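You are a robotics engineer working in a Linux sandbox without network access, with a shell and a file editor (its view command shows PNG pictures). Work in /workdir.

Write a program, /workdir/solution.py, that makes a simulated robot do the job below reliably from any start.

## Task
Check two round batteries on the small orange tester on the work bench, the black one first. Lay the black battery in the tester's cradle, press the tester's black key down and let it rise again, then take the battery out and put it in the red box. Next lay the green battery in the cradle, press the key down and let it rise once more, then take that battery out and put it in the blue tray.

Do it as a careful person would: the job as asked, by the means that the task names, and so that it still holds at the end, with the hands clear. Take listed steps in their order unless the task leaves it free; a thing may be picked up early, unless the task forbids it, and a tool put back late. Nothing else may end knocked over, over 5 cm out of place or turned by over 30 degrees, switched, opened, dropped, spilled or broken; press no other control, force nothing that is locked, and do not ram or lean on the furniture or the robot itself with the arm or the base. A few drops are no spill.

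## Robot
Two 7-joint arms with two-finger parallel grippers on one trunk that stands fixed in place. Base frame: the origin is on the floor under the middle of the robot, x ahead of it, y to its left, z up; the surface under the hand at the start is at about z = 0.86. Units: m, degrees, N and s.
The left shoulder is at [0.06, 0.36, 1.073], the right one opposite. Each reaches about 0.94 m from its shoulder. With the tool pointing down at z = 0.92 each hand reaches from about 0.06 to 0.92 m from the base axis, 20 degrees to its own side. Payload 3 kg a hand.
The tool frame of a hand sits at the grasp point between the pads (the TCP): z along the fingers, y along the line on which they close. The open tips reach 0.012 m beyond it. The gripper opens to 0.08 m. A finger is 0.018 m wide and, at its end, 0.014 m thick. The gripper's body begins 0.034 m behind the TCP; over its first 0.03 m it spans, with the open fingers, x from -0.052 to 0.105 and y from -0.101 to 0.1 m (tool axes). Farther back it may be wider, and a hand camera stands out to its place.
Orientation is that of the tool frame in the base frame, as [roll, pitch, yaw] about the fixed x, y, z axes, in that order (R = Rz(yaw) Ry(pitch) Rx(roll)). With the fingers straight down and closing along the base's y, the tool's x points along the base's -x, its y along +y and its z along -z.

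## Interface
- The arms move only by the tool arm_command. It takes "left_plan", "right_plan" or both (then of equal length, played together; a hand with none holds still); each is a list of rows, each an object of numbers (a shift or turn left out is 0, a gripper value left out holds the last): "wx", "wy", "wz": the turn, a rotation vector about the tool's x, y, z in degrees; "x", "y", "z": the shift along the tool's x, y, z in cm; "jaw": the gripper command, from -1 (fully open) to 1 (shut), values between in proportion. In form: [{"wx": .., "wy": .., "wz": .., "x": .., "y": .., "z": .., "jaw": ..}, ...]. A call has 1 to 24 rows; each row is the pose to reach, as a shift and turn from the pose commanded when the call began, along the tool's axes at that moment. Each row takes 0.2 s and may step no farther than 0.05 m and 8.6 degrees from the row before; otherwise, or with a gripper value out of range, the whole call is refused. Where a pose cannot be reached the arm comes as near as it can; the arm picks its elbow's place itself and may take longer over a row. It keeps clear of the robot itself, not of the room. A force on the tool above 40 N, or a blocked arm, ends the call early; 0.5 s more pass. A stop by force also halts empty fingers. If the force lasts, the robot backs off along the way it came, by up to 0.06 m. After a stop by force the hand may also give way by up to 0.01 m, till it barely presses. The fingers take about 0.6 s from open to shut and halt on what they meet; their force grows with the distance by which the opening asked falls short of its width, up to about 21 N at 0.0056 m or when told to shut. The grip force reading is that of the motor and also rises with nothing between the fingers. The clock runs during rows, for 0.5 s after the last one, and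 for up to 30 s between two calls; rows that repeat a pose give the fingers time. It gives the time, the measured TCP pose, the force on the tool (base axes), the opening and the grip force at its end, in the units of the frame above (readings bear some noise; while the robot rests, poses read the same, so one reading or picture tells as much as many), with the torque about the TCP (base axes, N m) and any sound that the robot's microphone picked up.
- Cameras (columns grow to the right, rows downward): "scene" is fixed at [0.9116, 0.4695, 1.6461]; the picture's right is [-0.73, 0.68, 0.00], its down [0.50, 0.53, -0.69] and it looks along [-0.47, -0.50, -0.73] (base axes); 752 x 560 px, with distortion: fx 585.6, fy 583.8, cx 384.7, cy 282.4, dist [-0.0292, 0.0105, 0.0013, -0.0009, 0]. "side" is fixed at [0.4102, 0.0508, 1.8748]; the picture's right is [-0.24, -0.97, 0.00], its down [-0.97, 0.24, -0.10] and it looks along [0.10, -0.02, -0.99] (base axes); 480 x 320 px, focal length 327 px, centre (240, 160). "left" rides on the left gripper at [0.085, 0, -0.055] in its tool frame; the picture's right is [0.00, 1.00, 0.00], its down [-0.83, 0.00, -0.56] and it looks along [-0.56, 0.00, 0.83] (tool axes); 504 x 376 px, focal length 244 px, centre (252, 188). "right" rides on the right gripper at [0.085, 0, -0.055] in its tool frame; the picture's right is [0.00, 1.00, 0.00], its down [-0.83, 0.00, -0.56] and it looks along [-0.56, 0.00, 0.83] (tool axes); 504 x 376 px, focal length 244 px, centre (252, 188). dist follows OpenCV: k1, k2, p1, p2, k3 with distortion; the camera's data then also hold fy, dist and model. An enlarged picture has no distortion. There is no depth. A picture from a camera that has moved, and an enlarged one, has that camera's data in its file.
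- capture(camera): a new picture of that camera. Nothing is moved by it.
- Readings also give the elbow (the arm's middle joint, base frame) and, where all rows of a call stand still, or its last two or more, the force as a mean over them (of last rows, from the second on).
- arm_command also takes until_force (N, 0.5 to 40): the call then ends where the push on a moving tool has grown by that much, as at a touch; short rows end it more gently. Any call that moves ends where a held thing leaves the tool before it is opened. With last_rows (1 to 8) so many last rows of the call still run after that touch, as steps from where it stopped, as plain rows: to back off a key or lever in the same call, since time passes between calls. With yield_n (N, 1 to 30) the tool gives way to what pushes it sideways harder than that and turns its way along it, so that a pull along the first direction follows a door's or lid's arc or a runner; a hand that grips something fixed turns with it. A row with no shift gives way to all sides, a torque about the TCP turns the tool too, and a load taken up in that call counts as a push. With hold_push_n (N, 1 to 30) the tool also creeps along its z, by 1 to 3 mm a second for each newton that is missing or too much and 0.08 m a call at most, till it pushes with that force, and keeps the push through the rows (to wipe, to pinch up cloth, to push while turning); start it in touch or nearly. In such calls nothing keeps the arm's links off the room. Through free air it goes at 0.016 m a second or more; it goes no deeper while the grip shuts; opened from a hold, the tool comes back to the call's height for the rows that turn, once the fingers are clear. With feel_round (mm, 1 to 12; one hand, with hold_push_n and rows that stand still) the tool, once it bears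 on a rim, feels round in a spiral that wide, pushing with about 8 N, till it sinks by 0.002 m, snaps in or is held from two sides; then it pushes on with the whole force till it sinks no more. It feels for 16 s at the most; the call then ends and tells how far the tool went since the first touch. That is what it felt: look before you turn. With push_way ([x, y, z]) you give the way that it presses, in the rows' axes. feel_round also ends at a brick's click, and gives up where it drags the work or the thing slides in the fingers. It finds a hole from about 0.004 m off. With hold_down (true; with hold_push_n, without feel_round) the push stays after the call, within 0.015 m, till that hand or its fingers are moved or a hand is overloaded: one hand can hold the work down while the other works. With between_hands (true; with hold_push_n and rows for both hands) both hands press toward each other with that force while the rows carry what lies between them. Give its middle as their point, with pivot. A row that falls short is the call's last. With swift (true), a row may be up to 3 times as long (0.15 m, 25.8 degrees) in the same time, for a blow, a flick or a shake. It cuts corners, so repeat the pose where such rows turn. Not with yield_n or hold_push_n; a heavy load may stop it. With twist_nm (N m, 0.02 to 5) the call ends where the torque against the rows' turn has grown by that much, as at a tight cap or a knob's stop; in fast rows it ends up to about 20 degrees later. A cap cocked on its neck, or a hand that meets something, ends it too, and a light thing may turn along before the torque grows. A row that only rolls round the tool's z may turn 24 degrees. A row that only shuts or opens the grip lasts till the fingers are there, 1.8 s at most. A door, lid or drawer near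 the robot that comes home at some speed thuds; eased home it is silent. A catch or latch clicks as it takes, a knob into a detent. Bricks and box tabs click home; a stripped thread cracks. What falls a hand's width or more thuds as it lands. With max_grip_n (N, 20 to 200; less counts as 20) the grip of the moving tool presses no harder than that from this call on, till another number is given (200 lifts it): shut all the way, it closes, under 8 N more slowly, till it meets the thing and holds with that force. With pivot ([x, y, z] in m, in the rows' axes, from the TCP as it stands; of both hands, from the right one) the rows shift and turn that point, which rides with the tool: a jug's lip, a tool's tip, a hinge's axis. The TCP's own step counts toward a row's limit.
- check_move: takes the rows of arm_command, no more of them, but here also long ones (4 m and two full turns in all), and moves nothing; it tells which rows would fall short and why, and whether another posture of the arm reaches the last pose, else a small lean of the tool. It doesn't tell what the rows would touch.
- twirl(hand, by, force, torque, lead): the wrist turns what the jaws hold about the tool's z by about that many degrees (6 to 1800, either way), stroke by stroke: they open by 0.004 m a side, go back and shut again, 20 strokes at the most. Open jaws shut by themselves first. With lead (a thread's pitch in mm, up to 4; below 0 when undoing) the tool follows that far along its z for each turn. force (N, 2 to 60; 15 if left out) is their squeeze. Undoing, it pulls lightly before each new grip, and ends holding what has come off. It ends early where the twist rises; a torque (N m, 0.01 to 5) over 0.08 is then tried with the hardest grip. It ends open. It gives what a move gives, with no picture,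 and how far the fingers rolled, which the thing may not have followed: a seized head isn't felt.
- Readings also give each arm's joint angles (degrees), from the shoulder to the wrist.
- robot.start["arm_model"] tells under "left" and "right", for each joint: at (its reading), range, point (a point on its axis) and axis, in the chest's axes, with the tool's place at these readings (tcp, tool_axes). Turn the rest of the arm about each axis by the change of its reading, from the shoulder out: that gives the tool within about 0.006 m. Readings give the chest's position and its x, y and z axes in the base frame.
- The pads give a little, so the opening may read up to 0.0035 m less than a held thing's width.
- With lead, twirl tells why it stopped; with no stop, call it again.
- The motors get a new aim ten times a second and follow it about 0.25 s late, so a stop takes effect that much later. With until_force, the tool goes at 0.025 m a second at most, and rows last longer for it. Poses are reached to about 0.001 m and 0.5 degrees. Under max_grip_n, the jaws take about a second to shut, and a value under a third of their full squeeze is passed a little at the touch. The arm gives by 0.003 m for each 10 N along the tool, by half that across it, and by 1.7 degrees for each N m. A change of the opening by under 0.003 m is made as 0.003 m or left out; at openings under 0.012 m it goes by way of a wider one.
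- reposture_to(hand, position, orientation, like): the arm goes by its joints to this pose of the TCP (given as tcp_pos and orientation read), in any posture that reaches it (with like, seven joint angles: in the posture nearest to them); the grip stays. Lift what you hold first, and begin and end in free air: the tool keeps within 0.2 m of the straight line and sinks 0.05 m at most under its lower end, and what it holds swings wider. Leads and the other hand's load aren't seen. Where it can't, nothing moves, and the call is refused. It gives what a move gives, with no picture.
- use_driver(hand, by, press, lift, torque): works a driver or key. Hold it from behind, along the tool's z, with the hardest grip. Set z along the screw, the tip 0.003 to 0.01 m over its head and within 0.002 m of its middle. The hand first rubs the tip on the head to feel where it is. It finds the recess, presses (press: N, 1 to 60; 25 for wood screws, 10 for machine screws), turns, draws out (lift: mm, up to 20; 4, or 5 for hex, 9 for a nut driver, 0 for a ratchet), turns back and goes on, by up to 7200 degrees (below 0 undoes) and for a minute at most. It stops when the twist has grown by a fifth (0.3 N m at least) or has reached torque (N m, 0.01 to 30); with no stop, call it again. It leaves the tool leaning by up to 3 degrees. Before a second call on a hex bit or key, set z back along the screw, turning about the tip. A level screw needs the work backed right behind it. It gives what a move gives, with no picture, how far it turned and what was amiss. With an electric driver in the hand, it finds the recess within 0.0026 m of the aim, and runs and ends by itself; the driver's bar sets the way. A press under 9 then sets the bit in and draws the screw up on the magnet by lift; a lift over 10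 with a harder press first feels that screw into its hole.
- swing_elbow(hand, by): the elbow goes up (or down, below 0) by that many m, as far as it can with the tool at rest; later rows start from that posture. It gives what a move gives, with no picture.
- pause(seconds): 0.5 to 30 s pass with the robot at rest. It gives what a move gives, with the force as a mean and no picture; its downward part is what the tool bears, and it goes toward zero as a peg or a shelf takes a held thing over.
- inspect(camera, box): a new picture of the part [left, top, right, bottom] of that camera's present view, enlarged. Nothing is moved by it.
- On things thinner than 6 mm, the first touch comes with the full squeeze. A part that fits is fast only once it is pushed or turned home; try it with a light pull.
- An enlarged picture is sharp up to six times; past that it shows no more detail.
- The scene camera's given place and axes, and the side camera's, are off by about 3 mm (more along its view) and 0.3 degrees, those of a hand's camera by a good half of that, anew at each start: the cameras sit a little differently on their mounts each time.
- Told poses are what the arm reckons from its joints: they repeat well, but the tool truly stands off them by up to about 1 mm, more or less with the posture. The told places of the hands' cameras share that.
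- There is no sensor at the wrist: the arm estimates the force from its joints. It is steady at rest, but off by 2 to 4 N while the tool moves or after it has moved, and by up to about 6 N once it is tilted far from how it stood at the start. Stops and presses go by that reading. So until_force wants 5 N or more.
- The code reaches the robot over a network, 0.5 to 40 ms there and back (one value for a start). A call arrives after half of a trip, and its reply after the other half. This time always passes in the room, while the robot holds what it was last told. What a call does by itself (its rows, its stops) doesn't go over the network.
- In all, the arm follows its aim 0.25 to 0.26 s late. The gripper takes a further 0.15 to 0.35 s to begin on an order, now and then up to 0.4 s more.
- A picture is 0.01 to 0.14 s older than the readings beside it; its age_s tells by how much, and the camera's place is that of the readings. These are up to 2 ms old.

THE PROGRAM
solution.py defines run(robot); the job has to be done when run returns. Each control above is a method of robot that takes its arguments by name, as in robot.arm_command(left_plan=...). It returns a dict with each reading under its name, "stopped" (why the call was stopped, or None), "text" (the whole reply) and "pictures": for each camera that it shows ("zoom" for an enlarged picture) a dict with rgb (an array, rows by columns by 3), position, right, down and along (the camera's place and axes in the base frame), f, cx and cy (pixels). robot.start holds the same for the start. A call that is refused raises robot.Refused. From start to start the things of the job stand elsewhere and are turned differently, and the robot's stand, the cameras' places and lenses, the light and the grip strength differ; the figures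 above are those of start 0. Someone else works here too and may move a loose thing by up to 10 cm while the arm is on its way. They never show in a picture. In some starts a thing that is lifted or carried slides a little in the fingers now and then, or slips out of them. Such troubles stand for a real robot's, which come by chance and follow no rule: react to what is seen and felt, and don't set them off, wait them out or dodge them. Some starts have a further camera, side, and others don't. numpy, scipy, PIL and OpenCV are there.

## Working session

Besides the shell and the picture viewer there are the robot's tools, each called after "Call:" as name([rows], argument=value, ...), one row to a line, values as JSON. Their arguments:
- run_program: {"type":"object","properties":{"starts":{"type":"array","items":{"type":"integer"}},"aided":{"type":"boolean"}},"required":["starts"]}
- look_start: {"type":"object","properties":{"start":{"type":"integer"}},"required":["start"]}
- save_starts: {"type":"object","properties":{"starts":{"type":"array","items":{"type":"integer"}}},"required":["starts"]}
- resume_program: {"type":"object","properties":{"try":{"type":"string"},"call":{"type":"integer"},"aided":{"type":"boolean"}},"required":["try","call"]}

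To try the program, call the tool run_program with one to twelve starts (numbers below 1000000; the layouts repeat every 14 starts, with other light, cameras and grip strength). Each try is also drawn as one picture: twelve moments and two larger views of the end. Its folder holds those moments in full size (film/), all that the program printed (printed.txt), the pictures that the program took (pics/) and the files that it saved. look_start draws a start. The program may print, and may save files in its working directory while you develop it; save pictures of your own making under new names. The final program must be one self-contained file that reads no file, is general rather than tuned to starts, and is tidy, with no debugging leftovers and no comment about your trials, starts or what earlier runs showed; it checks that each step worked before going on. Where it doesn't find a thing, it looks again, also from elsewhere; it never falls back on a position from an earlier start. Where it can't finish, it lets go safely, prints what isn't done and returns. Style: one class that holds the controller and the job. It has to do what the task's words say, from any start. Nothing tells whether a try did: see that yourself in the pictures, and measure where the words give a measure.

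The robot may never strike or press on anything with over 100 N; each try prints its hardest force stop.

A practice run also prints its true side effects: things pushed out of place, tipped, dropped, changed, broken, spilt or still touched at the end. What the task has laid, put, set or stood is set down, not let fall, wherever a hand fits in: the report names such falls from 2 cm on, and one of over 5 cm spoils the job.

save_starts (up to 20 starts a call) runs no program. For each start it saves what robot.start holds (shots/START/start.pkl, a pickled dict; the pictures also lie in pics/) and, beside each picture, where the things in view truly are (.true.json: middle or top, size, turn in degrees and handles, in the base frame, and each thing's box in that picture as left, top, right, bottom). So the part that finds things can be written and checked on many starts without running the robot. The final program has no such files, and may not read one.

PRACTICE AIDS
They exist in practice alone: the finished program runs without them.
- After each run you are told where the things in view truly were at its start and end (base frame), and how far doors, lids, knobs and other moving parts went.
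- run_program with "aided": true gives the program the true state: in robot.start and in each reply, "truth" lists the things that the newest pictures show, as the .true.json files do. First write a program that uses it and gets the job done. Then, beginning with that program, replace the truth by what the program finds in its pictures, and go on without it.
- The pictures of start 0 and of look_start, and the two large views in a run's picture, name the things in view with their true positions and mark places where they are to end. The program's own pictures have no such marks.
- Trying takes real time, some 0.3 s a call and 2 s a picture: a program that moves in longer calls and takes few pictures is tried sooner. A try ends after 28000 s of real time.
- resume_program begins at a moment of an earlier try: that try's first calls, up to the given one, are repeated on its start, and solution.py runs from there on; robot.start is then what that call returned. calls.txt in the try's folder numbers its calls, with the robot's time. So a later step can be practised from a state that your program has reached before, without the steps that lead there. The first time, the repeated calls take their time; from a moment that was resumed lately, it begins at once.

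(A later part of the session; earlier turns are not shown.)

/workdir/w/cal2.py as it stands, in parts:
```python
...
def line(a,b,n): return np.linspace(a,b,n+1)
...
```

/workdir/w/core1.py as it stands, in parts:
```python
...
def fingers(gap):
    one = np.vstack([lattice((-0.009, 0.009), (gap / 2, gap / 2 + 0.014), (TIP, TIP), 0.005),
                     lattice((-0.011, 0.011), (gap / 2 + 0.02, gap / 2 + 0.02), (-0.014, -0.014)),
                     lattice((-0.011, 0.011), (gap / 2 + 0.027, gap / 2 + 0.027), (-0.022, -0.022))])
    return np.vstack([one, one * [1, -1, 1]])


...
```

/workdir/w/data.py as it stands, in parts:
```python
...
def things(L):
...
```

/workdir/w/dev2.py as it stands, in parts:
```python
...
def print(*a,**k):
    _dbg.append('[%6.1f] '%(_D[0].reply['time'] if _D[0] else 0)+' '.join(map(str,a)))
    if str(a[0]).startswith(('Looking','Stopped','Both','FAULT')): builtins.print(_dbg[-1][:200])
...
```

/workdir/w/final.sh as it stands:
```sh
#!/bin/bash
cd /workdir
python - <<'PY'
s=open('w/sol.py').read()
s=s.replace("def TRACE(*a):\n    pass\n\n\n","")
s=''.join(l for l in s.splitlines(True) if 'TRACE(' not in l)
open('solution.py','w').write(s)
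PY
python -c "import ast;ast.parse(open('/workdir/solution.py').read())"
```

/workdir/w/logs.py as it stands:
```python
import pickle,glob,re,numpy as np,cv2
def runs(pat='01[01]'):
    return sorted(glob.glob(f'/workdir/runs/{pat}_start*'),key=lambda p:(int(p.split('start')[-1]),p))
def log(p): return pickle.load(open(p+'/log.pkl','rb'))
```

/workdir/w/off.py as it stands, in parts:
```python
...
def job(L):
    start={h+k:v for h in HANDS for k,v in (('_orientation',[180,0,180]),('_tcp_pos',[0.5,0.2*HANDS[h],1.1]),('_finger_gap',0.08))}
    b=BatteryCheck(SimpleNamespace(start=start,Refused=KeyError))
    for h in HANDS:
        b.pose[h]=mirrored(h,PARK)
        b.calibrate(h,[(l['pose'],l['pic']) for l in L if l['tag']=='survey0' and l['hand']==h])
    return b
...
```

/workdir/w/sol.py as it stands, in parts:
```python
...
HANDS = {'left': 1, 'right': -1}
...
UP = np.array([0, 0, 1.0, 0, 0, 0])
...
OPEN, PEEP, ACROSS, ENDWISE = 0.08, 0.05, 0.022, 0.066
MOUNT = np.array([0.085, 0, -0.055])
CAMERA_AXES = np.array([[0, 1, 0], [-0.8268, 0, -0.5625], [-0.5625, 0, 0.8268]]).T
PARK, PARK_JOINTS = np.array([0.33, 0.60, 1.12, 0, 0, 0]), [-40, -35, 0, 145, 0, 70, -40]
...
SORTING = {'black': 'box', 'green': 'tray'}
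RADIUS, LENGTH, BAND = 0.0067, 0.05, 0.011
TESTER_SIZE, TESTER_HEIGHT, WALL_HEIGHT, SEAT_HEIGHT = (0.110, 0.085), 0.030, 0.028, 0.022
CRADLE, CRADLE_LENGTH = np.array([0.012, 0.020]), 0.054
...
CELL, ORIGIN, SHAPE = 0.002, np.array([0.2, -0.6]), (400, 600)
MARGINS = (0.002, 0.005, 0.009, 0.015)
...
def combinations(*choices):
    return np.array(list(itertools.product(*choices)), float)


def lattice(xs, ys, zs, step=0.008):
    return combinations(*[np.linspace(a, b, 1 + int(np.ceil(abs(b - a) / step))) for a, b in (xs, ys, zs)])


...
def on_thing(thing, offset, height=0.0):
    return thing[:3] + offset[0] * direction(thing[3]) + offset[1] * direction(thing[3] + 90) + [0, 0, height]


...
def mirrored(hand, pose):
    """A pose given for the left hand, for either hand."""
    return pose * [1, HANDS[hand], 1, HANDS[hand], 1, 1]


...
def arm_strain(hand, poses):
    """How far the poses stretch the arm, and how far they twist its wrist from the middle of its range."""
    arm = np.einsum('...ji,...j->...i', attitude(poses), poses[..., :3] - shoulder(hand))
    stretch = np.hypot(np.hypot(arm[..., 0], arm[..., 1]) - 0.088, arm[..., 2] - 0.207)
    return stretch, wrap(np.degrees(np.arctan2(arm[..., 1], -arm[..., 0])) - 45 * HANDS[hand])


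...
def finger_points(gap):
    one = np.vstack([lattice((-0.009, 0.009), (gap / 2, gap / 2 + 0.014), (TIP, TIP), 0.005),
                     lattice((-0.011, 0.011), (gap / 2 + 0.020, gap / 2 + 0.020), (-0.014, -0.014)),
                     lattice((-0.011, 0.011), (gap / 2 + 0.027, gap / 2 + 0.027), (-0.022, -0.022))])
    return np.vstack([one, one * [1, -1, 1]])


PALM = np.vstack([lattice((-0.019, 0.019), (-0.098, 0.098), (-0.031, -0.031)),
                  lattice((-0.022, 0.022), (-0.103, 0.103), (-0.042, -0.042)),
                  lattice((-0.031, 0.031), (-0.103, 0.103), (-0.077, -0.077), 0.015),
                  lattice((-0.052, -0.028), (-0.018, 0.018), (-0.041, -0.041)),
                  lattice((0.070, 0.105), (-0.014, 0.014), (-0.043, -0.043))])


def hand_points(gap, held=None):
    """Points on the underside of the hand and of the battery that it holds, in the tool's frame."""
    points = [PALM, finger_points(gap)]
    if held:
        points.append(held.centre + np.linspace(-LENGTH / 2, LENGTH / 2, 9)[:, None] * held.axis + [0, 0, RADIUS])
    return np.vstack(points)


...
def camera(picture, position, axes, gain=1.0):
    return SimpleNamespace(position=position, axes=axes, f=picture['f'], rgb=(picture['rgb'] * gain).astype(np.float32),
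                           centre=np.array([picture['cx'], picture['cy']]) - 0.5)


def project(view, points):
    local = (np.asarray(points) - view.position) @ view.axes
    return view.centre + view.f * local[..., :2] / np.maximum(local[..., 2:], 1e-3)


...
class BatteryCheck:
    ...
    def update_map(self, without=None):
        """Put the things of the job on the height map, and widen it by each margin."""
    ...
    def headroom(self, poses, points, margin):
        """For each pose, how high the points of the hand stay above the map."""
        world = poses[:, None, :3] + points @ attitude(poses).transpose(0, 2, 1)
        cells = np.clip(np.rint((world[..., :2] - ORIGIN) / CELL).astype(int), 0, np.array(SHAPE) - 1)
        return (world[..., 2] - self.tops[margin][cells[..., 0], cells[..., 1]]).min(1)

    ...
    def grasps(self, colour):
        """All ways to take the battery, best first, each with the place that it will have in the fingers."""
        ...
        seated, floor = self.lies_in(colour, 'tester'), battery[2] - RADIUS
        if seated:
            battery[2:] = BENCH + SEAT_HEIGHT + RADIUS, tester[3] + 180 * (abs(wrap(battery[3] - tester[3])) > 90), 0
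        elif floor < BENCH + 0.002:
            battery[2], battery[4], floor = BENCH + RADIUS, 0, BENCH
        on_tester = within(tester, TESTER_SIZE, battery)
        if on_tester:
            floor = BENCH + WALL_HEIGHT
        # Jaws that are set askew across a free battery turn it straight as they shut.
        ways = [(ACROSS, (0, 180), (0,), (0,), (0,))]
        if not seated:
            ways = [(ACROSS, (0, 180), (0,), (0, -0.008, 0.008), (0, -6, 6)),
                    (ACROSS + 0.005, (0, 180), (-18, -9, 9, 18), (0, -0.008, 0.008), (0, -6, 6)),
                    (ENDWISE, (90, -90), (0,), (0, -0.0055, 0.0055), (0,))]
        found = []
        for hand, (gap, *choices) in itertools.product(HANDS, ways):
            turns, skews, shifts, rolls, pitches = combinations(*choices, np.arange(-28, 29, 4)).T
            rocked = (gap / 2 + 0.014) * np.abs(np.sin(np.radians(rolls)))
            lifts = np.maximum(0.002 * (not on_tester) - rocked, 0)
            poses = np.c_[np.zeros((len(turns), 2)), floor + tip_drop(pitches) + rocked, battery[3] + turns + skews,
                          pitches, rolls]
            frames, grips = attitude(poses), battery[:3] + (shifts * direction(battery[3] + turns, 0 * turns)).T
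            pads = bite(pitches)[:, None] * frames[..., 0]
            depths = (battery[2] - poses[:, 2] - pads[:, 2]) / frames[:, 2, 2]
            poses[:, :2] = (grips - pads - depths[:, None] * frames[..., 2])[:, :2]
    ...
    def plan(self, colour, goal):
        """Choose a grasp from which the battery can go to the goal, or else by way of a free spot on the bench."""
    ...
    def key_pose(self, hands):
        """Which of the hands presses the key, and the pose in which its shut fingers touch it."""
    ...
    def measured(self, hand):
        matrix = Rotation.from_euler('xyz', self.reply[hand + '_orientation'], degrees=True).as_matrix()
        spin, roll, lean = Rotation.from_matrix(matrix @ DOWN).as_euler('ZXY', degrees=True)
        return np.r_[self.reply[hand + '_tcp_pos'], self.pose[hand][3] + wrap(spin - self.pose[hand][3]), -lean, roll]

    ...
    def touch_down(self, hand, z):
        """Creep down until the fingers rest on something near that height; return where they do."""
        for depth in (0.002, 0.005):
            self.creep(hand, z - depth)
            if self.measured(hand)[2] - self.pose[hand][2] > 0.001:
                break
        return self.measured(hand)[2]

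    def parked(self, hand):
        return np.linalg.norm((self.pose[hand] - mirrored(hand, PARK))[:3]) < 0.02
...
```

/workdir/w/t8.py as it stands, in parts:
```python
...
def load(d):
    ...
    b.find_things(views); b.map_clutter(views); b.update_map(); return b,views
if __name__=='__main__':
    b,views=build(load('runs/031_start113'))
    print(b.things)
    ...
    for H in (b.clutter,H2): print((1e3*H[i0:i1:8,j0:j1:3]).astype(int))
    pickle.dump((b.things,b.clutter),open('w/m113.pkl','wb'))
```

```bash
cd /workdir; cat > w/t9.py <<'EOF'
import sys,json
sys.path.insert(0,'/workdir/w')
from off import *
out=[]
for n in ('007_zoom','008_left'):
    j=json.load(open(f'runs/036_start113/pics/{n}.json')); im=cv2.imread(f'runs/036_start113/pics/{n}.png'); j['rgb']=im
    v=camera(j,np.array(j['position']),np.array([j['right'],j['down'],j['along']]).T)
    R=Rotation.from_euler('xyz',[179.9,0.1,89.9],degrees=True).as_matrix(); p=np.array([0.4504,-0.1199,1.15])
    big=np.clip(255*(im/255.)**0.6,0,255).astype(np.uint8)
    P=lambda q: np.rint(project(v,p+q@R.T)).astype(int)
    c=P(MOUNT+combinations((-0.014,0.014),(-0.014,0.014),(-0.026,0.0))@CAMERA_AXES.T)
    for a in range(8):
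        for b in (1,2,4):
            if not a&b: cv2.line(big,tuple(c[a]),tuple(c[a|b]),(255,0,255),1)
    print(c.tolist())
    out.append(cv2.resize(big,(int(big.shape[1]*480/big.shape[0]),480)))
cv2.imwrite('w/cube.png',np.hstack(out))
EOF
python w/t9.py
```

```text
[[228, 312], [229, 267], [229, 316], [230, 274], [274, 312], [273, 267], [272, 316], [271, 274]]
[[240, 299], [241, 277], [241, 301], [241, 281], [262, 299], [262, 277], [261, 301], [261, 281]]
```

View /workdir/w/cube.png

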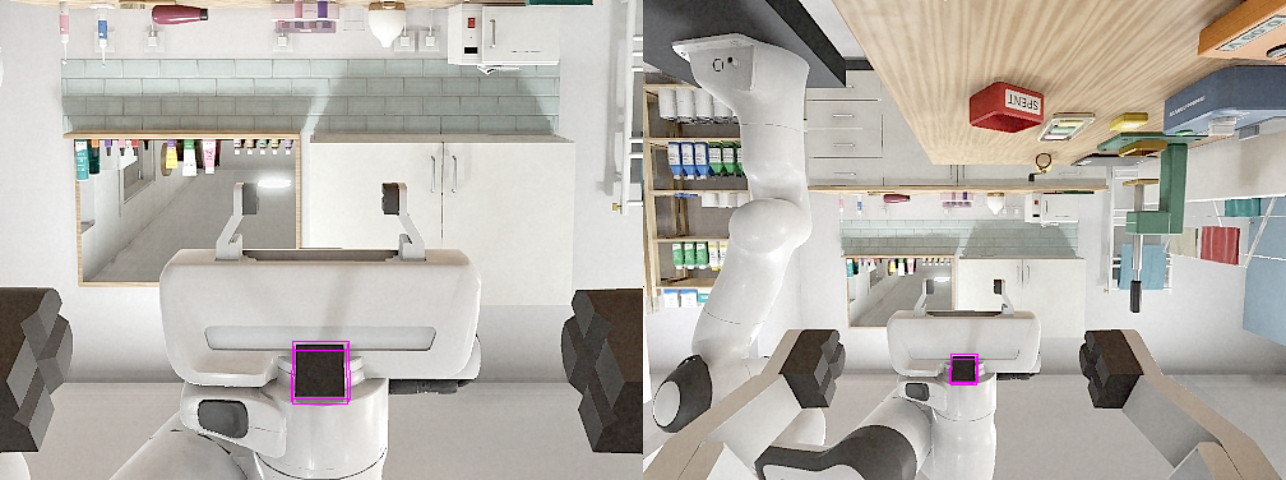

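```bash
cd /workdir; grep -h "touch " runs/*/dbg.txt | grep -v FORCE | awk '{for(i=1;i<=NF;i++) if($i=="touch") print $(i+1)}' | sort -n | awk '{a[NR]=$1} END{print NR, a[1],a[2],a[3], a[int(NR/2)], a[NR-5],a[NR-4],a[NR-3],a[NR-2],a[NR-1],a[NR]}'
cat > w/t10.py <<'EOF'
import sys
sys.path.insert(0,'/workdir/w')
from off import *
OLD=PALM.copy()
cube=MOUNT+np.vstack([lattice((-0.014,0.014),(-0.014,0.014),(0,0),0.01),lattice((-0.014,0.014),(-0.014,-0.014),(-0.026,-0.008),0.01)])@CAMERA_AXES.T
n=len(lattice((0.070, 0.105), (-0.014, 0.014), (-0.043, -0.043)))
print(np.round(cube[[0,15,16,18]]*1e3))
V_={'old':OLD,'cube':np.vstack([OLD[:-n],cube]),'both':np.vstack([OLD,cube])}
def mk(things,clutter):
    start={h+k:v for h in HANDS for k,v in (('_orientation',[180,0,180]),('_tcp_pos',[0.5,0.2*HANDS[h],1.1]),('_finger_gap',0.08))}
    b=BatteryCheck(SimpleNamespace(start=start,Refused=KeyError))
    for h in HANDS: b.pose[h]=mirrored(h,PARK)
    b.things={k:v.copy() for k,v in things.items()}; b.clutter=clutter.copy(); b.update_map(); return b
def cases():
    for f in sorted(glob.glob('runs/*/maps.pkl')):
        try: M=pickle.load(open(f,'rb'))
        except Exception: continue
        if M and M[0][1].shape==SHAPE and int(f[5:8])>=14: yield f[5:-9],M[0]
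    yield '031_start113',pickle.load(open('w/m113.pkl','rb'))
if __name__=='__main__':
  N=0
  for name,(th,cl) in cases():
    res={}; N+=1
    for k,P in V_.items():
        sol.PALM=P; b=mk(th,cl); r=[]
        for c in SORTING:
            try: g=b.plan(c,'tester'); r.append((g.goal[0],g.hand[0],round(g.pose[3]%360),int(g.pose[4]),int(g.pose[5]),round(g.cost),len(b.grasps(c)) if g.cost>12 else ''))
            except RuntimeError: r.append(None)
        res[k]=r
    lay=int(name.split('start')[1])%14
    for i in range(2):
        if lay==1 and i==0 or len({str(r[i] and r[i][:6]) for r in res.values()})>1: print(name,lay,i,*[str(r[i]).replace(' ','').replace("'",'') for r in res.values()])
  print(N)
EOF
python w/t10.py
```

```text
189 -0.8 -0.7 -0.6 0.3 1.2 1.2 1.4 1.5 1.9 1.9
[[ 97. -14. -47.]
 [ 73.  14. -63.]
 [111. -14. -69.]
 [101. -14. -54.]]
015_start1 1 0 (b,r,46,24,-6,11,) (b,r,46,28,-6,10,) (b,r,46,24,-6,11,)
016_start45 3 0 (t,r,80,4,0,1,) (t,r,80,8,0,2,) (t,r,80,4,0,1,)
016_start54 12 0 (b,r,9,0,0,9,) (b,r,9,12,0,9,) (b,r,9,0,0,9,)
017_start54 12 0 (b,r,9,0,0,9,) (b,r,9,12,0,8,) (b,r,9,0,0,9,)
017_start57 1 0 (b,r,46,20,-6,25,2) (b,l,316,28,0,17,5) (b,r,46,20,-6,25,2)
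017_start59 3 0 (t,r,79,4,0,1,) (t,r,79,8,0,2,) (t,r,79,4,0,1,)
029_start73 3 0 (t,r,80,4,0,1,) (t,r,80,8,0,2,) (t,r,80,4,0,1,)
034_start113 1 0 (b,r,38,20,-6,16,8) (b,r,38,20,-6,16,10) (b,r,38,20,-6,16,6)
031_start113 1 0 (b,r,38,20,-6,16,5) (b,r,38,20,-6,16,6) (b,r,38,20,-6,16,3)
40
```

```bash
cd /workdir; python - <<'PY'
s=open('w/sol.py').read()
s=s.replace("""                  lattice((0.070, 0.105), (-0.014, 0.014), (-0.043, -0.043))])
""","""                  MOUNT + lattice((-0.014, 0.014), (-0.015, 0.015), (-0.026, 0.002), 0.01) @ CAMERA_AXES.T])
""")
s=s.replace('''"""Points on the underside of the hand and of the battery that it holds, in the tool's frame."""''','''"""Points on the underside of the hand, its camera and the battery that it holds, in the tool's frame."""''')
s=s.replace("""                break
        return self.measured(hand)[2]
""","""                break
        if self.measured(hand)[2] > z + 0.004:
            raise RuntimeError(f'the {hand} hand rests on something in its way')
        return self.measured(hand)[2]
""")
open('w/sol.py','w').write(s)
PY
cat > w/t11.py <<'EOF'
import sys
sys.path.insert(0,'/workdir/w')
import t10; from off import *; from t10 import mk,cases
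for name,(th,cl) in cases():
    if int(name.split('start')[1])%14!=1: continue
    b=mk(th,cl); b.update_map(without='black'); print(name, np.round(th['black'],3).tolist())
    for g in b.grasps('black')[:6]:
        pts=hand_points(g.opening); P=(g.pose+0.003*UP)[None]
        m=max([0]+[x for x in MARGINS if b.headroom(P,pts,x)[0]>=0])
        parts=[round(1e3*b.headroom(P,p,0.005)[0]) for p in (PALM[:-64],PALM[-64:],finger_points(g.opening))]
        print('   ',g.hand,g.opening,round(g.pose[3]%360),g.pose[4:],round(g.cost,1),'margin',m,'palm,cam,fingers@5mm',parts,'stretch',round(float(arm_strain(g.hand,g.pose)[0]),3))
EOF
python w/t11.py
```

```text
[[ 97. -14. -47.]
 [ 73.  14. -63.]
 [111. -14. -69.]
 [101. -14. -54.]]
015_start1 [0.847, -0.016, 0.867, 225.78, 0.608]
    right 0.022 46 [28. -6.] 10.2 margin 0.009 palm,cam,fingers@5mm [1, 1, 1] stretch 0.694
    right 0.022 46 [24. -6.] 10.9 margin 0.005 palm,cam,fingers@5mm [2, 17, 2] stretch 0.696
    right 0.022 46 [24. -6.] 11.0 margin 0.009 palm,cam,fingers@5mm [3, 9, 2] stretch 0.703
    right 0.022 46 [20. -6.] 12.0 margin 0.005 palm,cam,fingers@5mm [4, 21, 3] stretch 0.706
    right 0.022 46 [28. -6.] 23.2 margin 0.002 palm,cam,fingers@5mm [-4, 10, 1] stretch 0.687
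    right 0.022 46 [16. -6.] 26.2 margin 0.002 palm,cam,fingers@5mm [6, 35, -3] stretch 0.71
017_start57 [0.848, -0.015, 0.867, 226.164, -0.208]
    right 0.022 46 [20. -6.] 25.1 margin 0.002 palm,cam,fingers@5mm [1, 28, -4] stretch 0.7
    right 0.022 46 [16. -6.] 26.3 margin 0.002 palm,cam,fingers@5mm [1, 35, -3] stretch 0.711
    right 0.027 37 [28. -6.] 28.8 margin 0.002 palm,cam,fingers@5mm [-5, -5, 1] stretch 0.694
    right 0.027 37 [24. -6.] 29.7 margin 0.002 palm,cam,fingers@5mm [-1, 1, 2] stretch 0.704
034_start113 [0.848, -0.015, 0.866, 226.764, 1.052]
    right 0.027 38 [20. -6.] 15.8 margin 0.005 palm,cam,fingers@5mm [4, 16, 3] stretch 0.707
    left 0.066 317 [28.  0.] 17.3 margin 0.005 palm,cam,fingers@5mm [6, 11, 2] stretch 0.711
    right 0.022 47 [20. -6.] 24.2 margin 0.002 palm,cam,fingers@5mm [0, 28, 3] stretch 0.707
    right 0.022 47 [20. -6.] 25.1 margin 0.002 palm,cam,fingers@5mm [0, 28, -4] stretch 0.7
    right 0.027 209 [-24.   6.] 25.4 margin 0.005 palm,cam,fingers@5mm [3, 99, 3] stretch 0.705
    right 0.022 47 [16. -6.] 26.4 margin 0.002 palm,cam,fingers@5mm [1, 35, -3] stretch 0.711
031_start113 [0.849, -0.015, 0.867, 226.595, 1.535]
    right 0.027 38 [20. -6.] 16.1 margin 0.005 palm,cam,fingers@5mm [4, 16, 3] stretch 0.709
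    right 0.022 47 [20. -6.] 25.3 margin 0.002 palm,cam,fingers@5mm [1, 28, -4] stretch 0.702
    right 0.027 38 [24. -6.] 26.8 margin 0.002 palm,cam,fingers@5mm [-6, 10, 2] stretch 0.698
    right 0.027 38 [28. -6.] 28.9 margin 0.002 palm,cam,fingers@5mm [1, -5, 1] stretch 0.696
    right 0.027 38 [24. -6.] 29.9 margin 0.002 palm,cam,fingers@5mm [-1, 1, 2] stretch 0.705
    right 0.027 209 [-24.   6.] 37.6 margin 0.002 palm,cam,fingers@5mm [-6, 99, 3] stretch 0.706
```

```bash
cd /workdir; cat > w/t12.py <<'EOF'
import sys,types
sys.path.insert(0,'/workdir/w')
import t10; from off import *; from t10 import cases
src=open('w/sol.py').read()
def variant(*reps):
    s=src
    for a,c in reps:
        assert a in s,a; s=s.replace(a,c)
    m=types.ModuleType('m'); exec(s,m.__dict__); return m
VAR={'now':variant(),
 'skew6':variant(("(-18, -9, 9, 18)","(-18, -12, -6, 6, 12, 18)")),
 'pitch2':variant(("combinations(*choices, np.arange(-28, 29, 4))","combinations(*choices, np.arange(-28, 29, 2))")),
 'shift4':variant(("(0, -0.008, 0.008)","(0, -0.004, 0.004, -0.008, 0.008)")),
 'roll9':variant(("(0, -6, 6)","(0, -5, 5, -9, 9)")),
 'skew6shift4':variant(("(-18, -9, 9, 18)","(-18, -12, -6, 6, 12, 18)"),("(0, -0.008, 0.008)","(0, -0.004, 0.004, -0.008, 0.008)")),
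 }
C=[c for n,c in cases() if int(n.split('start')[1])%14==1]
for k,m in VAR.items():
    t10.BatteryCheck=m.BatteryCheck; rng=np.random.default_rng(0); out=[]; t=time.process_time()
    for th,cl in C:
        b=t10.mk(th,cl)
        for i in range(10):
            b.things['black']=np.array([0.8475,-0.015,0.867,226,0])+rng.normal(size=5)*[0.001,0.001,0,1.2,0]
            try: g=b.plan('black','tester'); out.append(g.cost)
            except RuntimeError: out.append(99)
    print(k,np.percentile(out,[0,25,50,75,90,100]).round(1),'tight',np.mean(np.array(out)>21),'cpu',round((time.process_time()-t)/len(out),2))
EOF
python w/t12.py
```

```text
[[ 97. -14. -47.]
 [ 73.  14. -63.]
 [111. -14. -69.]
 [101. -14. -54.]]
now [ 9.1 11.5 15.1 17.8 24.2 25.1] tight 0.2 cpu 0.15
skew6 [ 9.1 11.5 14.4 14.5 14.6 25.3] tight 0.05 cpu 0.17
pitch2 [ 9.1 11.5 12.7 16.3 23.3 25. ] tight 0.125 cpu 0.22
shift4 [ 9.1 11.7 13.8 17.3 17.5 24.6] tight 0.075 cpu 0.22
roll9 [ 8.8 11.9 13.3 13.5 13.6 15.2] tight 0.0 cpu 0.22
skew6shift4 [ 9.1 11.7 13.7 14.4 14.6 16.1] tight 0.0 cpu 0.3
```

```bash
cd /workdir; python - <<'PY'
s=open('w/sol.py').read()
old="""            ways = [(ACROSS, (0, 180), (0,), (0, -0.008, 0.008), (0, -6, 6)),
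                    (ACROSS + 0.005, (0, 180), (-18, -9, 9, 18), (0, -0.008, 0.008), (0, -6, 6)),
"""
new="""            along = (0, -0.004, 0.004, -0.008, 0.008)
            ways = [(ACROSS, (0, 180), (0,), along, (0, -6, 6)),
                    (ACROSS + 0.005, (0, 180), (-18, -12, -6, 6, 12, 18), along, (0, -6, 6)),
"""
assert old in s
s=s.replace(old,new)
old2="        # Jaws that are set askew across a free battery turn it straight as they shut.\n"
new2=("        # A way is an opening with its choices of turn, skew, shift and roll.\n"+old2)
s=s.replace(old2,new2)
open('w/sol.py','w').write(s)
PY
w/final.sh
cat > w/t13.py <<'EOF'
import sys,types
sys.path.insert(0,'/workdir/w')
import t10; from off import *; from t10 import cases
def mod(f):
    m=types.ModuleType('m'); exec(open(f).read(),m.__dict__); return m
M=[mod('w/final_v1.py'),mod('solution.py')]
for name,(th,cl) in cases():
    R=[]
    for m in M:
        t10.BatteryCheck=m.BatteryCheck; b=t10.mk(th,cl); r=[]
        def f(c,goal):
            try: g=b.plan(c,goal); return (g.goal[:2],g.hand[0],round(g.pose[3]%360),int(g.pose[4]),int(g.pose[5]),round(g.cost))
            except RuntimeError: return None
        for c,goal in SORTING.items():
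            r.append(f(c,'tester'))
            b.things[c]=np.r_[on_thing(b.things['tester'],CRADLE,SEAT_HEIGHT+RADIUS),b.things['tester'][3],0]
            r.append(f(c,goal)); b.update_map(); h,p=b.key_pose(HANDS); r.append((h[0],round(p[3]),p[4]))
            del b.things[c]
        R.append(r)
    for i,(a,c) in enumerate(zip(*R)):
        if a!=c or c is None: print(name,i,a,c)
EOF
python w/t13.py | tail -n +5 | tr -d " '"; diff w/final_v1.py solution.py
```

```text
Still running in the background as job /tmp/bash_jobs.1000/685be38641c6 (pid 7542).
```

```bash
cd /workdir; J=/tmp/bash_jobs.1000/685be38641c6; cat $J/rc 2>/dev/null; cat $J/stdout; cat $J/stderr; ps aux | grep t13 | head -3
```

```text
agent     7577  0.0  0.0   4320  2664 ?        S    07:39   0:00 grep t13
```

```bash
cd /workdir; J=/tmp/bash_jobs.1000/685be38641c6; kill -- -$(cat $J/pid); cat > w/t13.py <<'EOF'
import sys,types
sys.path.insert(0,'/workdir/w')
import t10; from off import *; from t10 import cases
def mod(f):
    m=types.ModuleType('m'); exec(open(f).read(),m.__dict__); return m
M=[mod('w/final_v1.py'),mod('solution.py')]
done=set()
for name,(th,cl) in cases():
    lay=int(name.split('start')[1])%14
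    if lay in done: continue
    done.add(lay); R=[]; T=[]
    for m in M:
        t10.BatteryCheck=m.BatteryCheck; b=t10.mk(th,cl); r=[]; ts=[]
        def f(c,goal):
            t=time.process_time()
            try: g=b.plan(c,goal); return (g.goal[:2],g.hand[0],round(g.pose[3]%360),int(g.pose[4]),int(g.pose[5]),round(g.cost))
            except RuntimeError: return None
            finally: ts.append(round(time.process_time()-t,1))
        for c,goal in SORTING.items():
            r.append(f(c,'tester'))
            b.things[c]=np.r_[on_thing(b.things['tester'],CRADLE,SEAT_HEIGHT+RADIUS),b.things['tester'][3],0]
            r.append(f(c,goal)); b.update_map(); h,p=b.key_pose(HANDS); r.append((h[0],round(p[3]),int(p[4])))
            del b.things[c]
        R.append(r); T.append(ts)
    print(name,lay,T,*[(i,a,c) for i,(a,c) in enumerate(zip(*R)) if a!=c or c is None],flush=True)
EOF
timeout 500 python w/t13.py | tail -n +5 | tr -d "'" | sed 's/, /,/g'
```

```text
015_start0 0 [[0.3,2.3,0.3,6.6],[0.5,2.3,0.7,6.3]]
015_start1 1 [[0.2,3.0,0.4,6.4],[0.4,3.0,0.9,6.4]] (0,(be,r,46,24,-6,11),(be,r,46,20,-6,11))
016_start44 2 [[0.3,2.9,0.3,7.4],[0.6,3.1,0.7,7.7]]
016_start45 3 [[0.3,2.8,0.4,6.5],[0.5,2.8,0.9,6.6]] (0,(te,r,80,4,0,1),(te,r,80,8,0,2))
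016_start46 4 [[0.4,2.1,0.3,6.4],[0.9,2.2,0.6,6.7]]
016_start47 5 [[0.3,2.4,0.3,6.7],[0.6,2.7,0.9,7.4]]
016_start48 6 [[0.4,0.8,0.4,4.5],[0.8,0.9,0.9,4.5]]
016_start49 7 [[0.2,2.2,0.2,7.3],[0.5,2.3,0.5,7.8]]
016_start50 8 [[0.4,2.8,0.2,7.3],[0.9,2.8,0.5,8.3]]
016_start51 9 [[0.3,4.0,0.3,7.6],[0.5,3.8,0.7,7.8]]
016_start52 10 [[0.3,1.7,0.3,5.9],[0.7,1.9,0.6,6.2]]
016_start53 11 [[0.1,2.3,0.4,5.8],[0.2,2.4,0.8,5.9]]
016_start54 12 [[0.5,2.2,0.4,6.7],[0.9,2.3,0.8,6.6]] (0,(be,r,9,0,0,9),(be,r,9,12,0,9))
016_start55 13 [[1.8,2.8,0.3,6.7],[1.8,3.1,0.8,7.4]] (0,(be,l,306,0,0,7),(te,l,198,24,6,19))
```

```bash
cd /workdir; w/final.sh; cp solution.py w/final_v2.py; diff w/final_v1.py solution.py; awk 'length($0)>125' solution.py
```

```text
152c152
<                   lattice((0.070, 0.105), (-0.014, 0.014), (-0.043, -0.043))])
---
>                   MOUNT + lattice((-0.014, 0.014), (-0.015, 0.015), (-0.026, 0.002), 0.01) @ CAMERA_AXES.T])
156c156
<     """Points on the underside of the hand and of the battery that it holds, in the tool's frame."""
---
>     """Points on the underside of the hand, its camera and the battery that it holds, in the tool's frame."""
781a782
>         # A way is an opening with its choices of turn, skew, shift and roll.
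785,786c786,788
<             ways = [(ACROSS, (0, 180), (0,), (0, -0.008, 0.008), (0, -6, 6)),
<                     (ACROSS + 0.005, (0, 180), (-18, -9, 9, 18), (0, -0.008, 0.008), (0, -6, 6)),
---
>             along = (0, -0.004, 0.004, -0.008, 0.008)
>             ways = [(ACROSS, (0, 180), (0,), along, (0, -6, 6)),
>                     (ACROSS + 0.005, (0, 180), (-18, -12, -6, 6, 12, 18), along, (0, -6, 6)),
981a984,985
>         if self.measured(hand)[2] > z + 0.004:
>             raise RuntimeError(f'the {hand} hand rests on something in its way')
```

Call:
run_program(starts=[127,129,138,139,141,153])

```text
start 127: the program ran to its end; ended at 327 s after 197 calls; force stops 0; side effects: none; picture: runs/037_start127/film.png
truly, at the start (base frame, m): battery middle [0.847, -0.015, 0.867], turned -134.0 degrees; battery tester cradle top [0.765, 0.008, 0.882], turned -98.0 degrees; battery test button middle [0.765, -0.032, 0.888], slid to -0.0 (shut 0.0, open 0.003); spent battery box middle [0.518, -0.227, 0.882], turned 147.0 degrees; rechargeable battery middle [0.456, 0.025, 0.867], turned -162.0 degrees; battery tray top [0.67, 0.15, 0.863], turned -90.0 degrees; rechargeable battery middle [0.67, 0.15, 0.87], turned -177.0 degrees; rechargeable battery middle [0.67, 0.195, 0.87], turned -174.0 degrees; battery tray middle [0.67, 0.15, 0.868], turned -90.0 degrees; print button middle [0.8, -0.218, 0.919], slid to -0.0 (shut 0.0, open 0.003); soap scrap middle [0.66, -0.34, 0.868], turned 98.0 degrees; label word dial middle [0.808, -0.154, 0.927], turned to -0.0 degrees (shut -60.0, open 60.0); uv steriliser start button middle [0.797, 0.275, 0.934], slid to -0.0 (shut 0.0, open 0.003); soap scrap middle [0.66, -0.39,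 0.868], turned 90.0 degrees; baby soother middle [0.71, 0.285, 0.878], turned 110.0 degrees; soap scrap dish middle [0.66, -0.39, 0.867], turned -87.0 degrees
truly, at the end (base frame, m): battery middle [0.519, -0.226, 0.87], turned 58.0 degrees; battery tester cradle top [0.765, 0.008, 0.882], turned -98.0 degrees; battery test button middle [0.765, -0.032, 0.888], slid to -0.0 (shut 0.0, open 0.003); spent battery box middle [0.518, -0.227, 0.882], turned 147.0 degrees; rechargeable battery middle [0.67, 0.109, 0.87], turned 60.0 degrees; battery tray top [0.67, 0.15, 0.863], turned -90.0 degrees; reading glasses middle [0.65, 0.55, 0.868], turned 98.0 degrees; nine-volt battery middle [0.65, 0.71, 0.868], turned -100.0 degrees; torch switch middle [0.691, -0.71, 0.904], slid to -0.0 (shut 0.0, open 0.012); soap scrap middle [0.66, -0.44, 0.868], turned 82.0 degrees; torch crank middle [0.691, -0.776, 0.917], turned to 0.0 degrees (shut 0.0, open 360.0)
truly, parts that move: battery test button slides from 0 (shut) to 3 (open) mm: -0 at the start, -0 to 3 on the way, -0 at the end; print button slides from 0 (shut) to 3 (open) mm: -0 at the start, -0 to -0 on the way, -0 at the end; label word dial turns from -60 (shut) to 60 (open) degrees: -0 at the start, -0 to -0 on the way, -0 at the end; uv steriliser start button slides from 0 (shut) to 3 (open) mm: -0 at the start, -0 to -0 on the way, -0 at the end; uv steriliser lid turns from 0 (shut) to 105 (open) degrees: -0 at the start, -0 to -0 on the way, -0 at the end; bench inner left top drawer slides from 0 (shut) to 347 (open) mm: 0 at the start, 0 to 0 on the way, 0 at the end; ultrasonic cleaner start button slides from 0 (shut) to 3 (open) mm: -0 at the start, -0 to -0 on the way, -0 at the end; label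 printer lid turns from 0 (shut) to 105 (open) degrees: -0 at the start, -0 to -0 on the way, -0 at the end
Both batteries are checked and put away.

start 129: the program ran to its end; ended at 270 s after 164 calls; force stops 0; side effects: none; picture: runs/037_start129/film.png
truly, at the start (base frame, m): battery middle [0.561, -0.088, 0.867], turned 79.0 degrees; battery tester cradle top [0.765, 0.008, 0.882], turned -98.0 degrees; battery test button middle [0.765, -0.032, 0.888], slid to -0.0 (shut 0.0, open 0.003); spent battery box middle [0.468, -0.219, 0.882], turned 81.0 degrees; rechargeable battery middle [0.544, 0.097, 0.867], turned 37.0 degrees; battery tray top [0.67, 0.15, 0.863], turned -90.0 degrees; uv steriliser start button middle [0.797, 0.275, 0.934], slid to -0.0 (shut 0.0, open 0.003); soap scrap middle [0.66, -0.34, 0.868], turned 98.0 degrees; toothbrush middle [0.63, 0.352, 0.867], turned 94.0 degrees; baby soother middle [0.71, 0.285, 0.878], turned 110.0 degrees; rechargeable battery middle [0.67, 0.195, 0.87], turned -174.0 degrees; print button middle [0.8, -0.218, 0.919], slid to -0.0 (shut 0.0, open 0.003); soap scrap middle [0.66, -0.39, 0.868], turned 90.0 degrees; label word dial middle [0.808, -0.154, 0.927], turned to -0.0 degrees (shut -60.0, open 60.0); soap scrap dish middle [0.66, -0.39, 0.867], turned -87.0 degrees; uv steriliser lid middle [0.87, 0.35, 0.939], turned to -0.0 degrees (shut 0.0, open 105.0)
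truly, at the end (base frame, m): battery middle [0.468, -0.219, 0.87], turned 21.0 degrees; battery tester cradle top [0.765, 0.008, 0.882], turned -98.0 degrees; battery test button middle [0.765, -0.033, 0.888], slid to -0.0 (shut 0.0, open 0.003); spent battery box middle [0.468, -0.219, 0.882], turned 81.0 degrees; rechargeable battery middle [0.67, 0.109, 0.87], turned 60.0 degrees; battery tray top [0.67, 0.15, 0.863], turned -90.0 degrees; reading glasses middle [0.65, 0.55, 0.868], turned 98.0 degrees; torch switch middle [0.691, -0.711, 0.904], slid to -0.0 (shut 0.0, open 0.012); soap scrap middle [0.66, -0.44, 0.868], turned 82.0 degrees; torch crank middle [0.69, -0.776, 0.917], turned to 0.0 degrees (shut 0.0, open 360.0)
truly, parts that move: battery test button slides from 0 (shut) to 3 (open) mm: -0 at the start, -0 to 3 on the way, -0 at the end; uv steriliser start button slides from 0 (shut) to 3 (open) mm: -0 at the start, -0 to -0 on the way, -0 at the end; print button slides from 0 (shut) to 3 (open) mm: -0 at the start, -0 to -0 on the way, -0 at the end; label word dial turns from -60 (shut) to 60 (open) degrees: -0 at the start, -0 to -0 on the way, -0 at the end; uv steriliser lid turns from 0 (shut) to 105 (open) degrees: -0 at the start, -0 to -0 on the way, -0 at the end; ultrasonic cleaner start button slides from 0 (shut) to 3 (open) mm: -0 at the start, -0 to -0 on the way, -0 at the end; torch crank turns from 0 (shut) to 360 (open) degrees: 0 at the start, 0 to 0 on the way, 0 at the end; bench inner left top drawer slides from 0 (shut) to 347 (open) mm: 0 at the start, 0 to 0 on the way, 0 at the end
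Both batteries are checked and put away.

start 138: the program ran to its end; ended at 316 s after 193 calls; force stops 0; side effects: none; picture: runs/037_start138/film.png
truly, at the start (base frame, m): battery middle [0.718, -0.257, 0.867], turned -80.0 degrees; battery tester cradle top [0.765, -0.042, 0.882], turned -98.0 degrees; battery test button middle [0.765, -0.082, 0.888], slid to -0.0 (shut 0.0, open 0.003); spent battery box middle [0.591, -0.276, 0.882], turned 8.0 degrees; rechargeable battery middle [0.479, -0.146, 0.867], turned 164.0 degrees; battery tray top [0.67, 0.1, 0.863], turned -90.0 degrees; rechargeable battery middle [0.67, 0.1, 0.87], turned -177.0 degrees; rechargeable battery middle [0.67, 0.145, 0.87], turned -174.0 degrees; battery tray middle [0.67, 0.1, 0.868], turned -90.0 degrees; soap scrap middle [0.66, -0.39, 0.868], turned 98.0 degrees; soap scrap middle [0.66, -0.44, 0.868], turned 90.0 degrees; soap scrap dish middle [0.66, -0.44, 0.867], turned -87.0 degrees; soap scrap middle [0.66, -0.49, 0.868], turned 82.0 degrees; uv steriliser start button middle [0.797, 0.225, 0.934], slid to -0.0 (shut 0.0, open 0.003); baby soother middle [0.71, 0.235, 0.878], turned 110.0 degrees; toothbrush middle [0.63, 0.302, 0.867], turned 94.0 degrees
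truly, at the end (base frame, m): battery middle [0.59, -0.276, 0.87], turned -53.0 degrees; battery tester cradle top [0.765, -0.041, 0.882], turned -98.0 degrees; battery test button middle [0.765, -0.082, 0.888], slid to -0.0 (shut 0.0, open 0.003); spent battery box middle [0.591, -0.276, 0.882], turned 8.0 degrees; rechargeable battery middle [0.67, 0.066, 0.87], turned 60.0 degrees; battery tray top [0.67, 0.1, 0.863], turned -90.0 degrees; soap scrap middle [0.66, -0.49, 0.868], turned 82.0 degrees; soap scrap middle [0.66, -0.44, 0.868], turned 90.0 degrees; soap scrap dish middle [0.66, -0.44, 0.867], turned -87.0 degrees
truly, parts that move: battery test button slides from 0 (shut) to 3 (open) mm: -0 at the start, -0 to 3 on the way, -0 at the end; uv steriliser start button slides from 0 (shut) to 3 (open) mm: -0 at the start, -0 to -0 on the way, -0 at the end; bench inner left top drawer slides from 0 (shut) to 347 (open) mm: 0 at the start, 0 to 0 on the way, 0 at the end; uv steriliser lid turns from 0 (shut) to 105 (open) degrees: -0 at the start, -0 to -0 on the way, -0 at the end; ultrasonic cleaner lid turns from 0 (shut) to 105 (open) degrees: -0 at the start, -0 to -0 on the way, -0 at the end; label word dial turns from -60 (shut) to 60 (open) degrees: -0 at the start, -0 to -0 on the way, -0 at the end; print button slides from 0 (shut) to 3 (open) mm: -0 at the start, -0 to -0 on the way, -0 at the end; bench inner right top drawer slides from 0 (shut) to 347 (open) mm: 0 at the start, 0 to 0 on the way, 0 at the end
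Both batteries are checked and put away.

start 139: the program ran to its end; ended at 280 s after 162 calls; force stops 0; side effects: none; picture: runs/037_start139/film.png
truly, at the start (base frame, m): battery middle [0.445, -0.041, 0.867], turned -143.0 degrees; battery tester cradle top [0.765, -0.042, 0.882], turned -98.0 degrees; battery test button middle [0.765, -0.082, 0.888], slid to -0.0 (shut 0.0, open 0.003); spent battery box middle [0.492, -0.119, 0.882], turned 179.0 degrees; rechargeable battery middle [0.39, 0.075, 0.867], turned -32.0 degrees; battery tray top [0.67, 0.1, 0.863], turned -90.0 degrees; uv steriliser start button middle [0.797, 0.225, 0.934], slid to -0.0 (shut 0.0, open 0.003); rechargeable battery middle [0.67, 0.145, 0.87], turned -174.0 degrees; print button middle [0.8, -0.268, 0.919], slid to -0.0 (shut 0.0, open 0.003); baby soother middle [0.71, 0.235, 0.878], turned 110.0 degrees; label word dial middle [0.808, -0.204, 0.927], turned to -0.0 degrees (shut -60.0, open 60.0); rechargeable battery middle [0.67, 0.1, 0.87], turned -177.0 degrees; battery tray middle [0.67, 0.1, 0.868], turned -90.0 degrees; toothbrush middle [0.63, 0.302, 0.867], turned 94.0 degrees; soap scrap middle [0.66, -0.39, 0.868], turned 98.0 degrees; tape cassette middle [0.77, -0.385, 0.87], turned -90.0 degrees
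truly, at the end (base frame, m): battery middle [0.491, -0.119, 0.87], turned 59.0 degrees; battery tester cradle top [0.765, -0.042, 0.882], turned -98.0 degrees; battery test button middle [0.765, -0.082, 0.888], slid to -0.0 (shut 0.0, open 0.003); spent battery box middle [0.492, -0.119, 0.882], turned 179.0 degrees; rechargeable battery middle [0.67, 0.065, 0.87], turned 60.0 degrees; battery tray top [0.67, 0.1, 0.863], turned -90.0 degrees; nine-volt battery middle [0.65, 0.66, 0.868], turned -100.0 degrees; reading glasses middle [0.65, 0.5, 0.868], turned 98.0 degrees; soap scrap middle [0.66, -0.49, 0.868], turned 82.0 degrees; soap scrap middle [0.66, -0.44, 0.868], turned 90.0 degrees; soap scrap dish middle [0.66, -0.44, 0.867], turned -87.0 degrees
truly, parts that move: battery test button slides from 0 (shut) to 3 (open) mm: -0 at the start, -0 to 3 on the way, -0 at the end; uv steriliser start button slides from 0 (shut) to 3 (open) mm: -0 at the start, -0 to -0 on the way, -0 at the end; print button slides from 0 (shut) to 3 (open) mm: -0 at the start, -0 to -0 on the way, -0 at the end; label word dial turns from -60 (shut) to 60 (open) degrees: -0 at the start, -0 to -0 on the way, -0 at the end; uv steriliser lid turns from 0 (shut) to 105 (open) degrees: -0 at the start, -0 to -0 on the way, -0 at the end; bench inner left top drawer slides from 0 (shut) to 347 (open) mm: 0 at the start, 0 to 0 on the way, 0 at the end; ultrasonic cleaner lid turns from 0 (shut) to 105 (open) degrees: -0 at the start, -0 to -0 on the way, -0 at the end; bench inner right top drawer slides from 0 (shut) to 347 (open) mm: 0 at the start, 0 to 0 on the way, 0 at the end
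Both batteries are checked and put away.

start 141: the program ran to its end; ended at 318 s after 190 calls; force stops 0; side effects: none; picture: runs/037_start141/film.png
truly, at the start (base frame, m): battery middle [0.847, -0.015, 0.867], turned -134.0 degrees; battery tester cradle top [0.765, 0.008, 0.882], turned -98.0 degrees; battery test button middle [0.765, -0.032, 0.888], slid to -0.0 (shut 0.0, open 0.003); spent battery box middle [0.518, -0.227, 0.882], turned 147.0 degrees; rechargeable battery middle [0.456, 0.025, 0.867], turned -162.0 degrees; battery tray top [0.67, 0.15, 0.863], turned -90.0 degrees; rechargeable battery middle [0.67, 0.195, 0.87], turned -174.0 degrees; rechargeable battery middle [0.67, 0.15, 0.87], turned -177.0 degrees; battery tray middle [0.67, 0.15, 0.868], turned -90.0 degrees; uv steriliser start button middle [0.797, 0.275, 0.934], slid to -0.0 (shut 0.0, open 0.003); baby soother middle [0.71, 0.285, 0.878], turned 110.0 degrees; toothbrush middle [0.63, 0.352, 0.867], turned 94.0 degrees; print button middle [0.8, -0.218, 0.919], slid to -0.0 (shut 0.0, open 0.003); label word dial middle [0.808, -0.154, 0.927], turned to -0.0 degrees (shut -60.0, open 60.0); soap scrap middle [0.66, -0.34, 0.868], turned 98.0 degrees; battery tester middle [0.75, -0.01, 0.875], turned -98.0 degrees
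truly, at the end (base frame, m): battery middle [0.518, -0.225, 0.87], turned 58.0 degrees; battery tester cradle top [0.765, 0.008, 0.882], turned -98.0 degrees; battery test button middle [0.765, -0.032, 0.888], slid to -0.0 (shut 0.0, open 0.003); spent battery box middle [0.518, -0.227, 0.882], turned 147.0 degrees; rechargeable battery middle [0.67, 0.109, 0.87], turned 75.0 degrees; battery tray top [0.67, 0.15, 0.863], turned -90.0 degrees; torch switch middle [0.691, -0.71, 0.904], slid to -0.0 (shut 0.0, open 0.012); soap scrap middle [0.66, -0.44, 0.868], turned 82.0 degrees; torch crank middle [0.691, -0.776, 0.917], turned to 0.0 degrees (shut 0.0, open 360.0)
truly, parts that move: battery test button slides from 0 (shut) to 3 (open) mm: -0 at the start, -0 to 3 on the way, -0 at the end; uv steriliser start button slides from 0 (shut) to 3 (open) mm: -0 at the start, -0 to -0 on the way, -0 at the end; print button slides from 0 (shut) to 3 (open) mm: -0 at the start, -0 to -0 on the way, -0 at the end; label word dial turns from -60 (shut) to 60 (open) degrees: -0 at the start, -0 to -0 on the way, -0 at the end; uv steriliser lid turns from 0 (shut) to 105 (open) degrees: -0 at the start, -0 to -0 on the way, -0 at the end; torch switch slides from 0 (shut) to 12 (open) mm: -0 at the start, -0 to -0 on the way, -0 at the end; torch crank turns from 0 (shut) to 360 (open) degrees: 0 at the start, 0 to 0 on the way, 0 at the end; bench inner left top drawer slides from 0 (shut) to 347 (open) mm: 0 at the start, 0 to 0 on the way, 0 at the end
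Both batteries are checked and put away.

start 153: the program ran to its end; ended at 285 s after 162 calls; force stops 0; side effects: none; picture: runs/037_start153/film.png
truly, at the start (base frame, m): battery middle [0.445, -0.041, 0.867], turned -144.0 degrees; battery tester cradle top [0.765, -0.042, 0.882], turned -98.0 degrees; battery test button middle [0.765, -0.082, 0.888], slid to -0.0 (shut 0.0, open 0.003); spent battery box middle [0.492, -0.119, 0.882], turned 179.0 degrees; rechargeable battery middle [0.39, 0.075, 0.867], turned -32.0 degrees; battery tray top [0.67, 0.1, 0.863], turned -90.0 degrees; uv steriliser start button middle [0.797, 0.225, 0.934], slid to -0.0 (shut 0.0, open 0.003); baby soother middle [0.71, 0.235, 0.878], turned 110.0 degrees; rechargeable battery middle [0.67, 0.145, 0.87], turned -174.0 degrees; toothbrush middle [0.63, 0.302, 0.867], turned 94.0 degrees; rechargeable battery middle [0.67, 0.1, 0.87], turned -177.0 degrees; battery tray middle [0.67, 0.1, 0.868], turned -90.0 degrees; uv steriliser lid middle [0.87, 0.3, 0.939], turned to -0.0 degrees (shut 0.0, open 105.0); link bracelet middle [0.71, 0.365, 0.865], turned 90.0 degrees; uv steriliser box middle [0.856, 0.3, 0.897], turned -90.0 degrees; ultrasonic cleaner start button middle [0.775, 0.502, 0.98], slid to -0.0 (shut 0.0, open 0.003)
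truly, at the end (base frame, m): battery middle [0.492, -0.119, 0.87], turned 74.0 degrees; battery tester cradle top [0.765, -0.042, 0.882], turned -98.0 degrees; battery test button middle [0.765, -0.082, 0.888], slid to -0.0 (shut 0.0, open 0.003); spent battery box middle [0.492, -0.119, 0.882], turned 179.0 degrees; rechargeable battery middle [0.67, 0.066, 0.87], turned 60.0 degrees; battery tray top [0.67, 0.1, 0.863], turned -90.0 degrees; nine-volt battery middle [0.65, 0.66, 0.868], turned -100.0 degrees; reading glasses middle [0.65, 0.5, 0.868], turned 98.0 degrees; soap scrap middle [0.66, -0.49, 0.868], turned 82.0 degrees; soap scrap middle [0.66, -0.44, 0.868], turned 90.0 degrees; soap scrap dish middle [0.66, -0.44, 0.867], turned -87.0 degrees; smoke detector test button middle [0.659, 0.809, 0.896], slid to -0.0 (shut 0.0, open 0.003)
truly, parts that move: battery test button slides from 0 (shut) to 3 (open) mm: -0 at the start, -0 to 3 on the way, -0 at the end; uv steriliser start button slides from 0 (shut) to 3 (open) mm: -0 at the start, -0 to -0 on the way, -0 at the end; uv steriliser lid turns from 0 (shut) to 105 (open) degrees: -0 at the start, -0 to -0 on the way, -0 at the end; ultrasonic cleaner start button slides from 0 (shut) to 3 (open) mm: -0 at the start, -0 to -0 on the way, -0 at the end; smoke detector test button slides from 0 (shut) to 3 (open) mm: -0 at the start, -0 to -0 on the way, -0 at the end; bench inner left top drawer slides from 0 (shut) to 347 (open) mm: 0 at the start, 0 to 0 on the way, 0 at the end; label word dial turns from -60 (shut) to 60 (open) degrees: -0 at the start, -0 to -0 on the way, -0 at the end; print button slides from 0 (shut) to 3 (open) mm: -0 at the start, -0 to -0 on the way, -0 at the end
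Both batteries are checked and put away.
```

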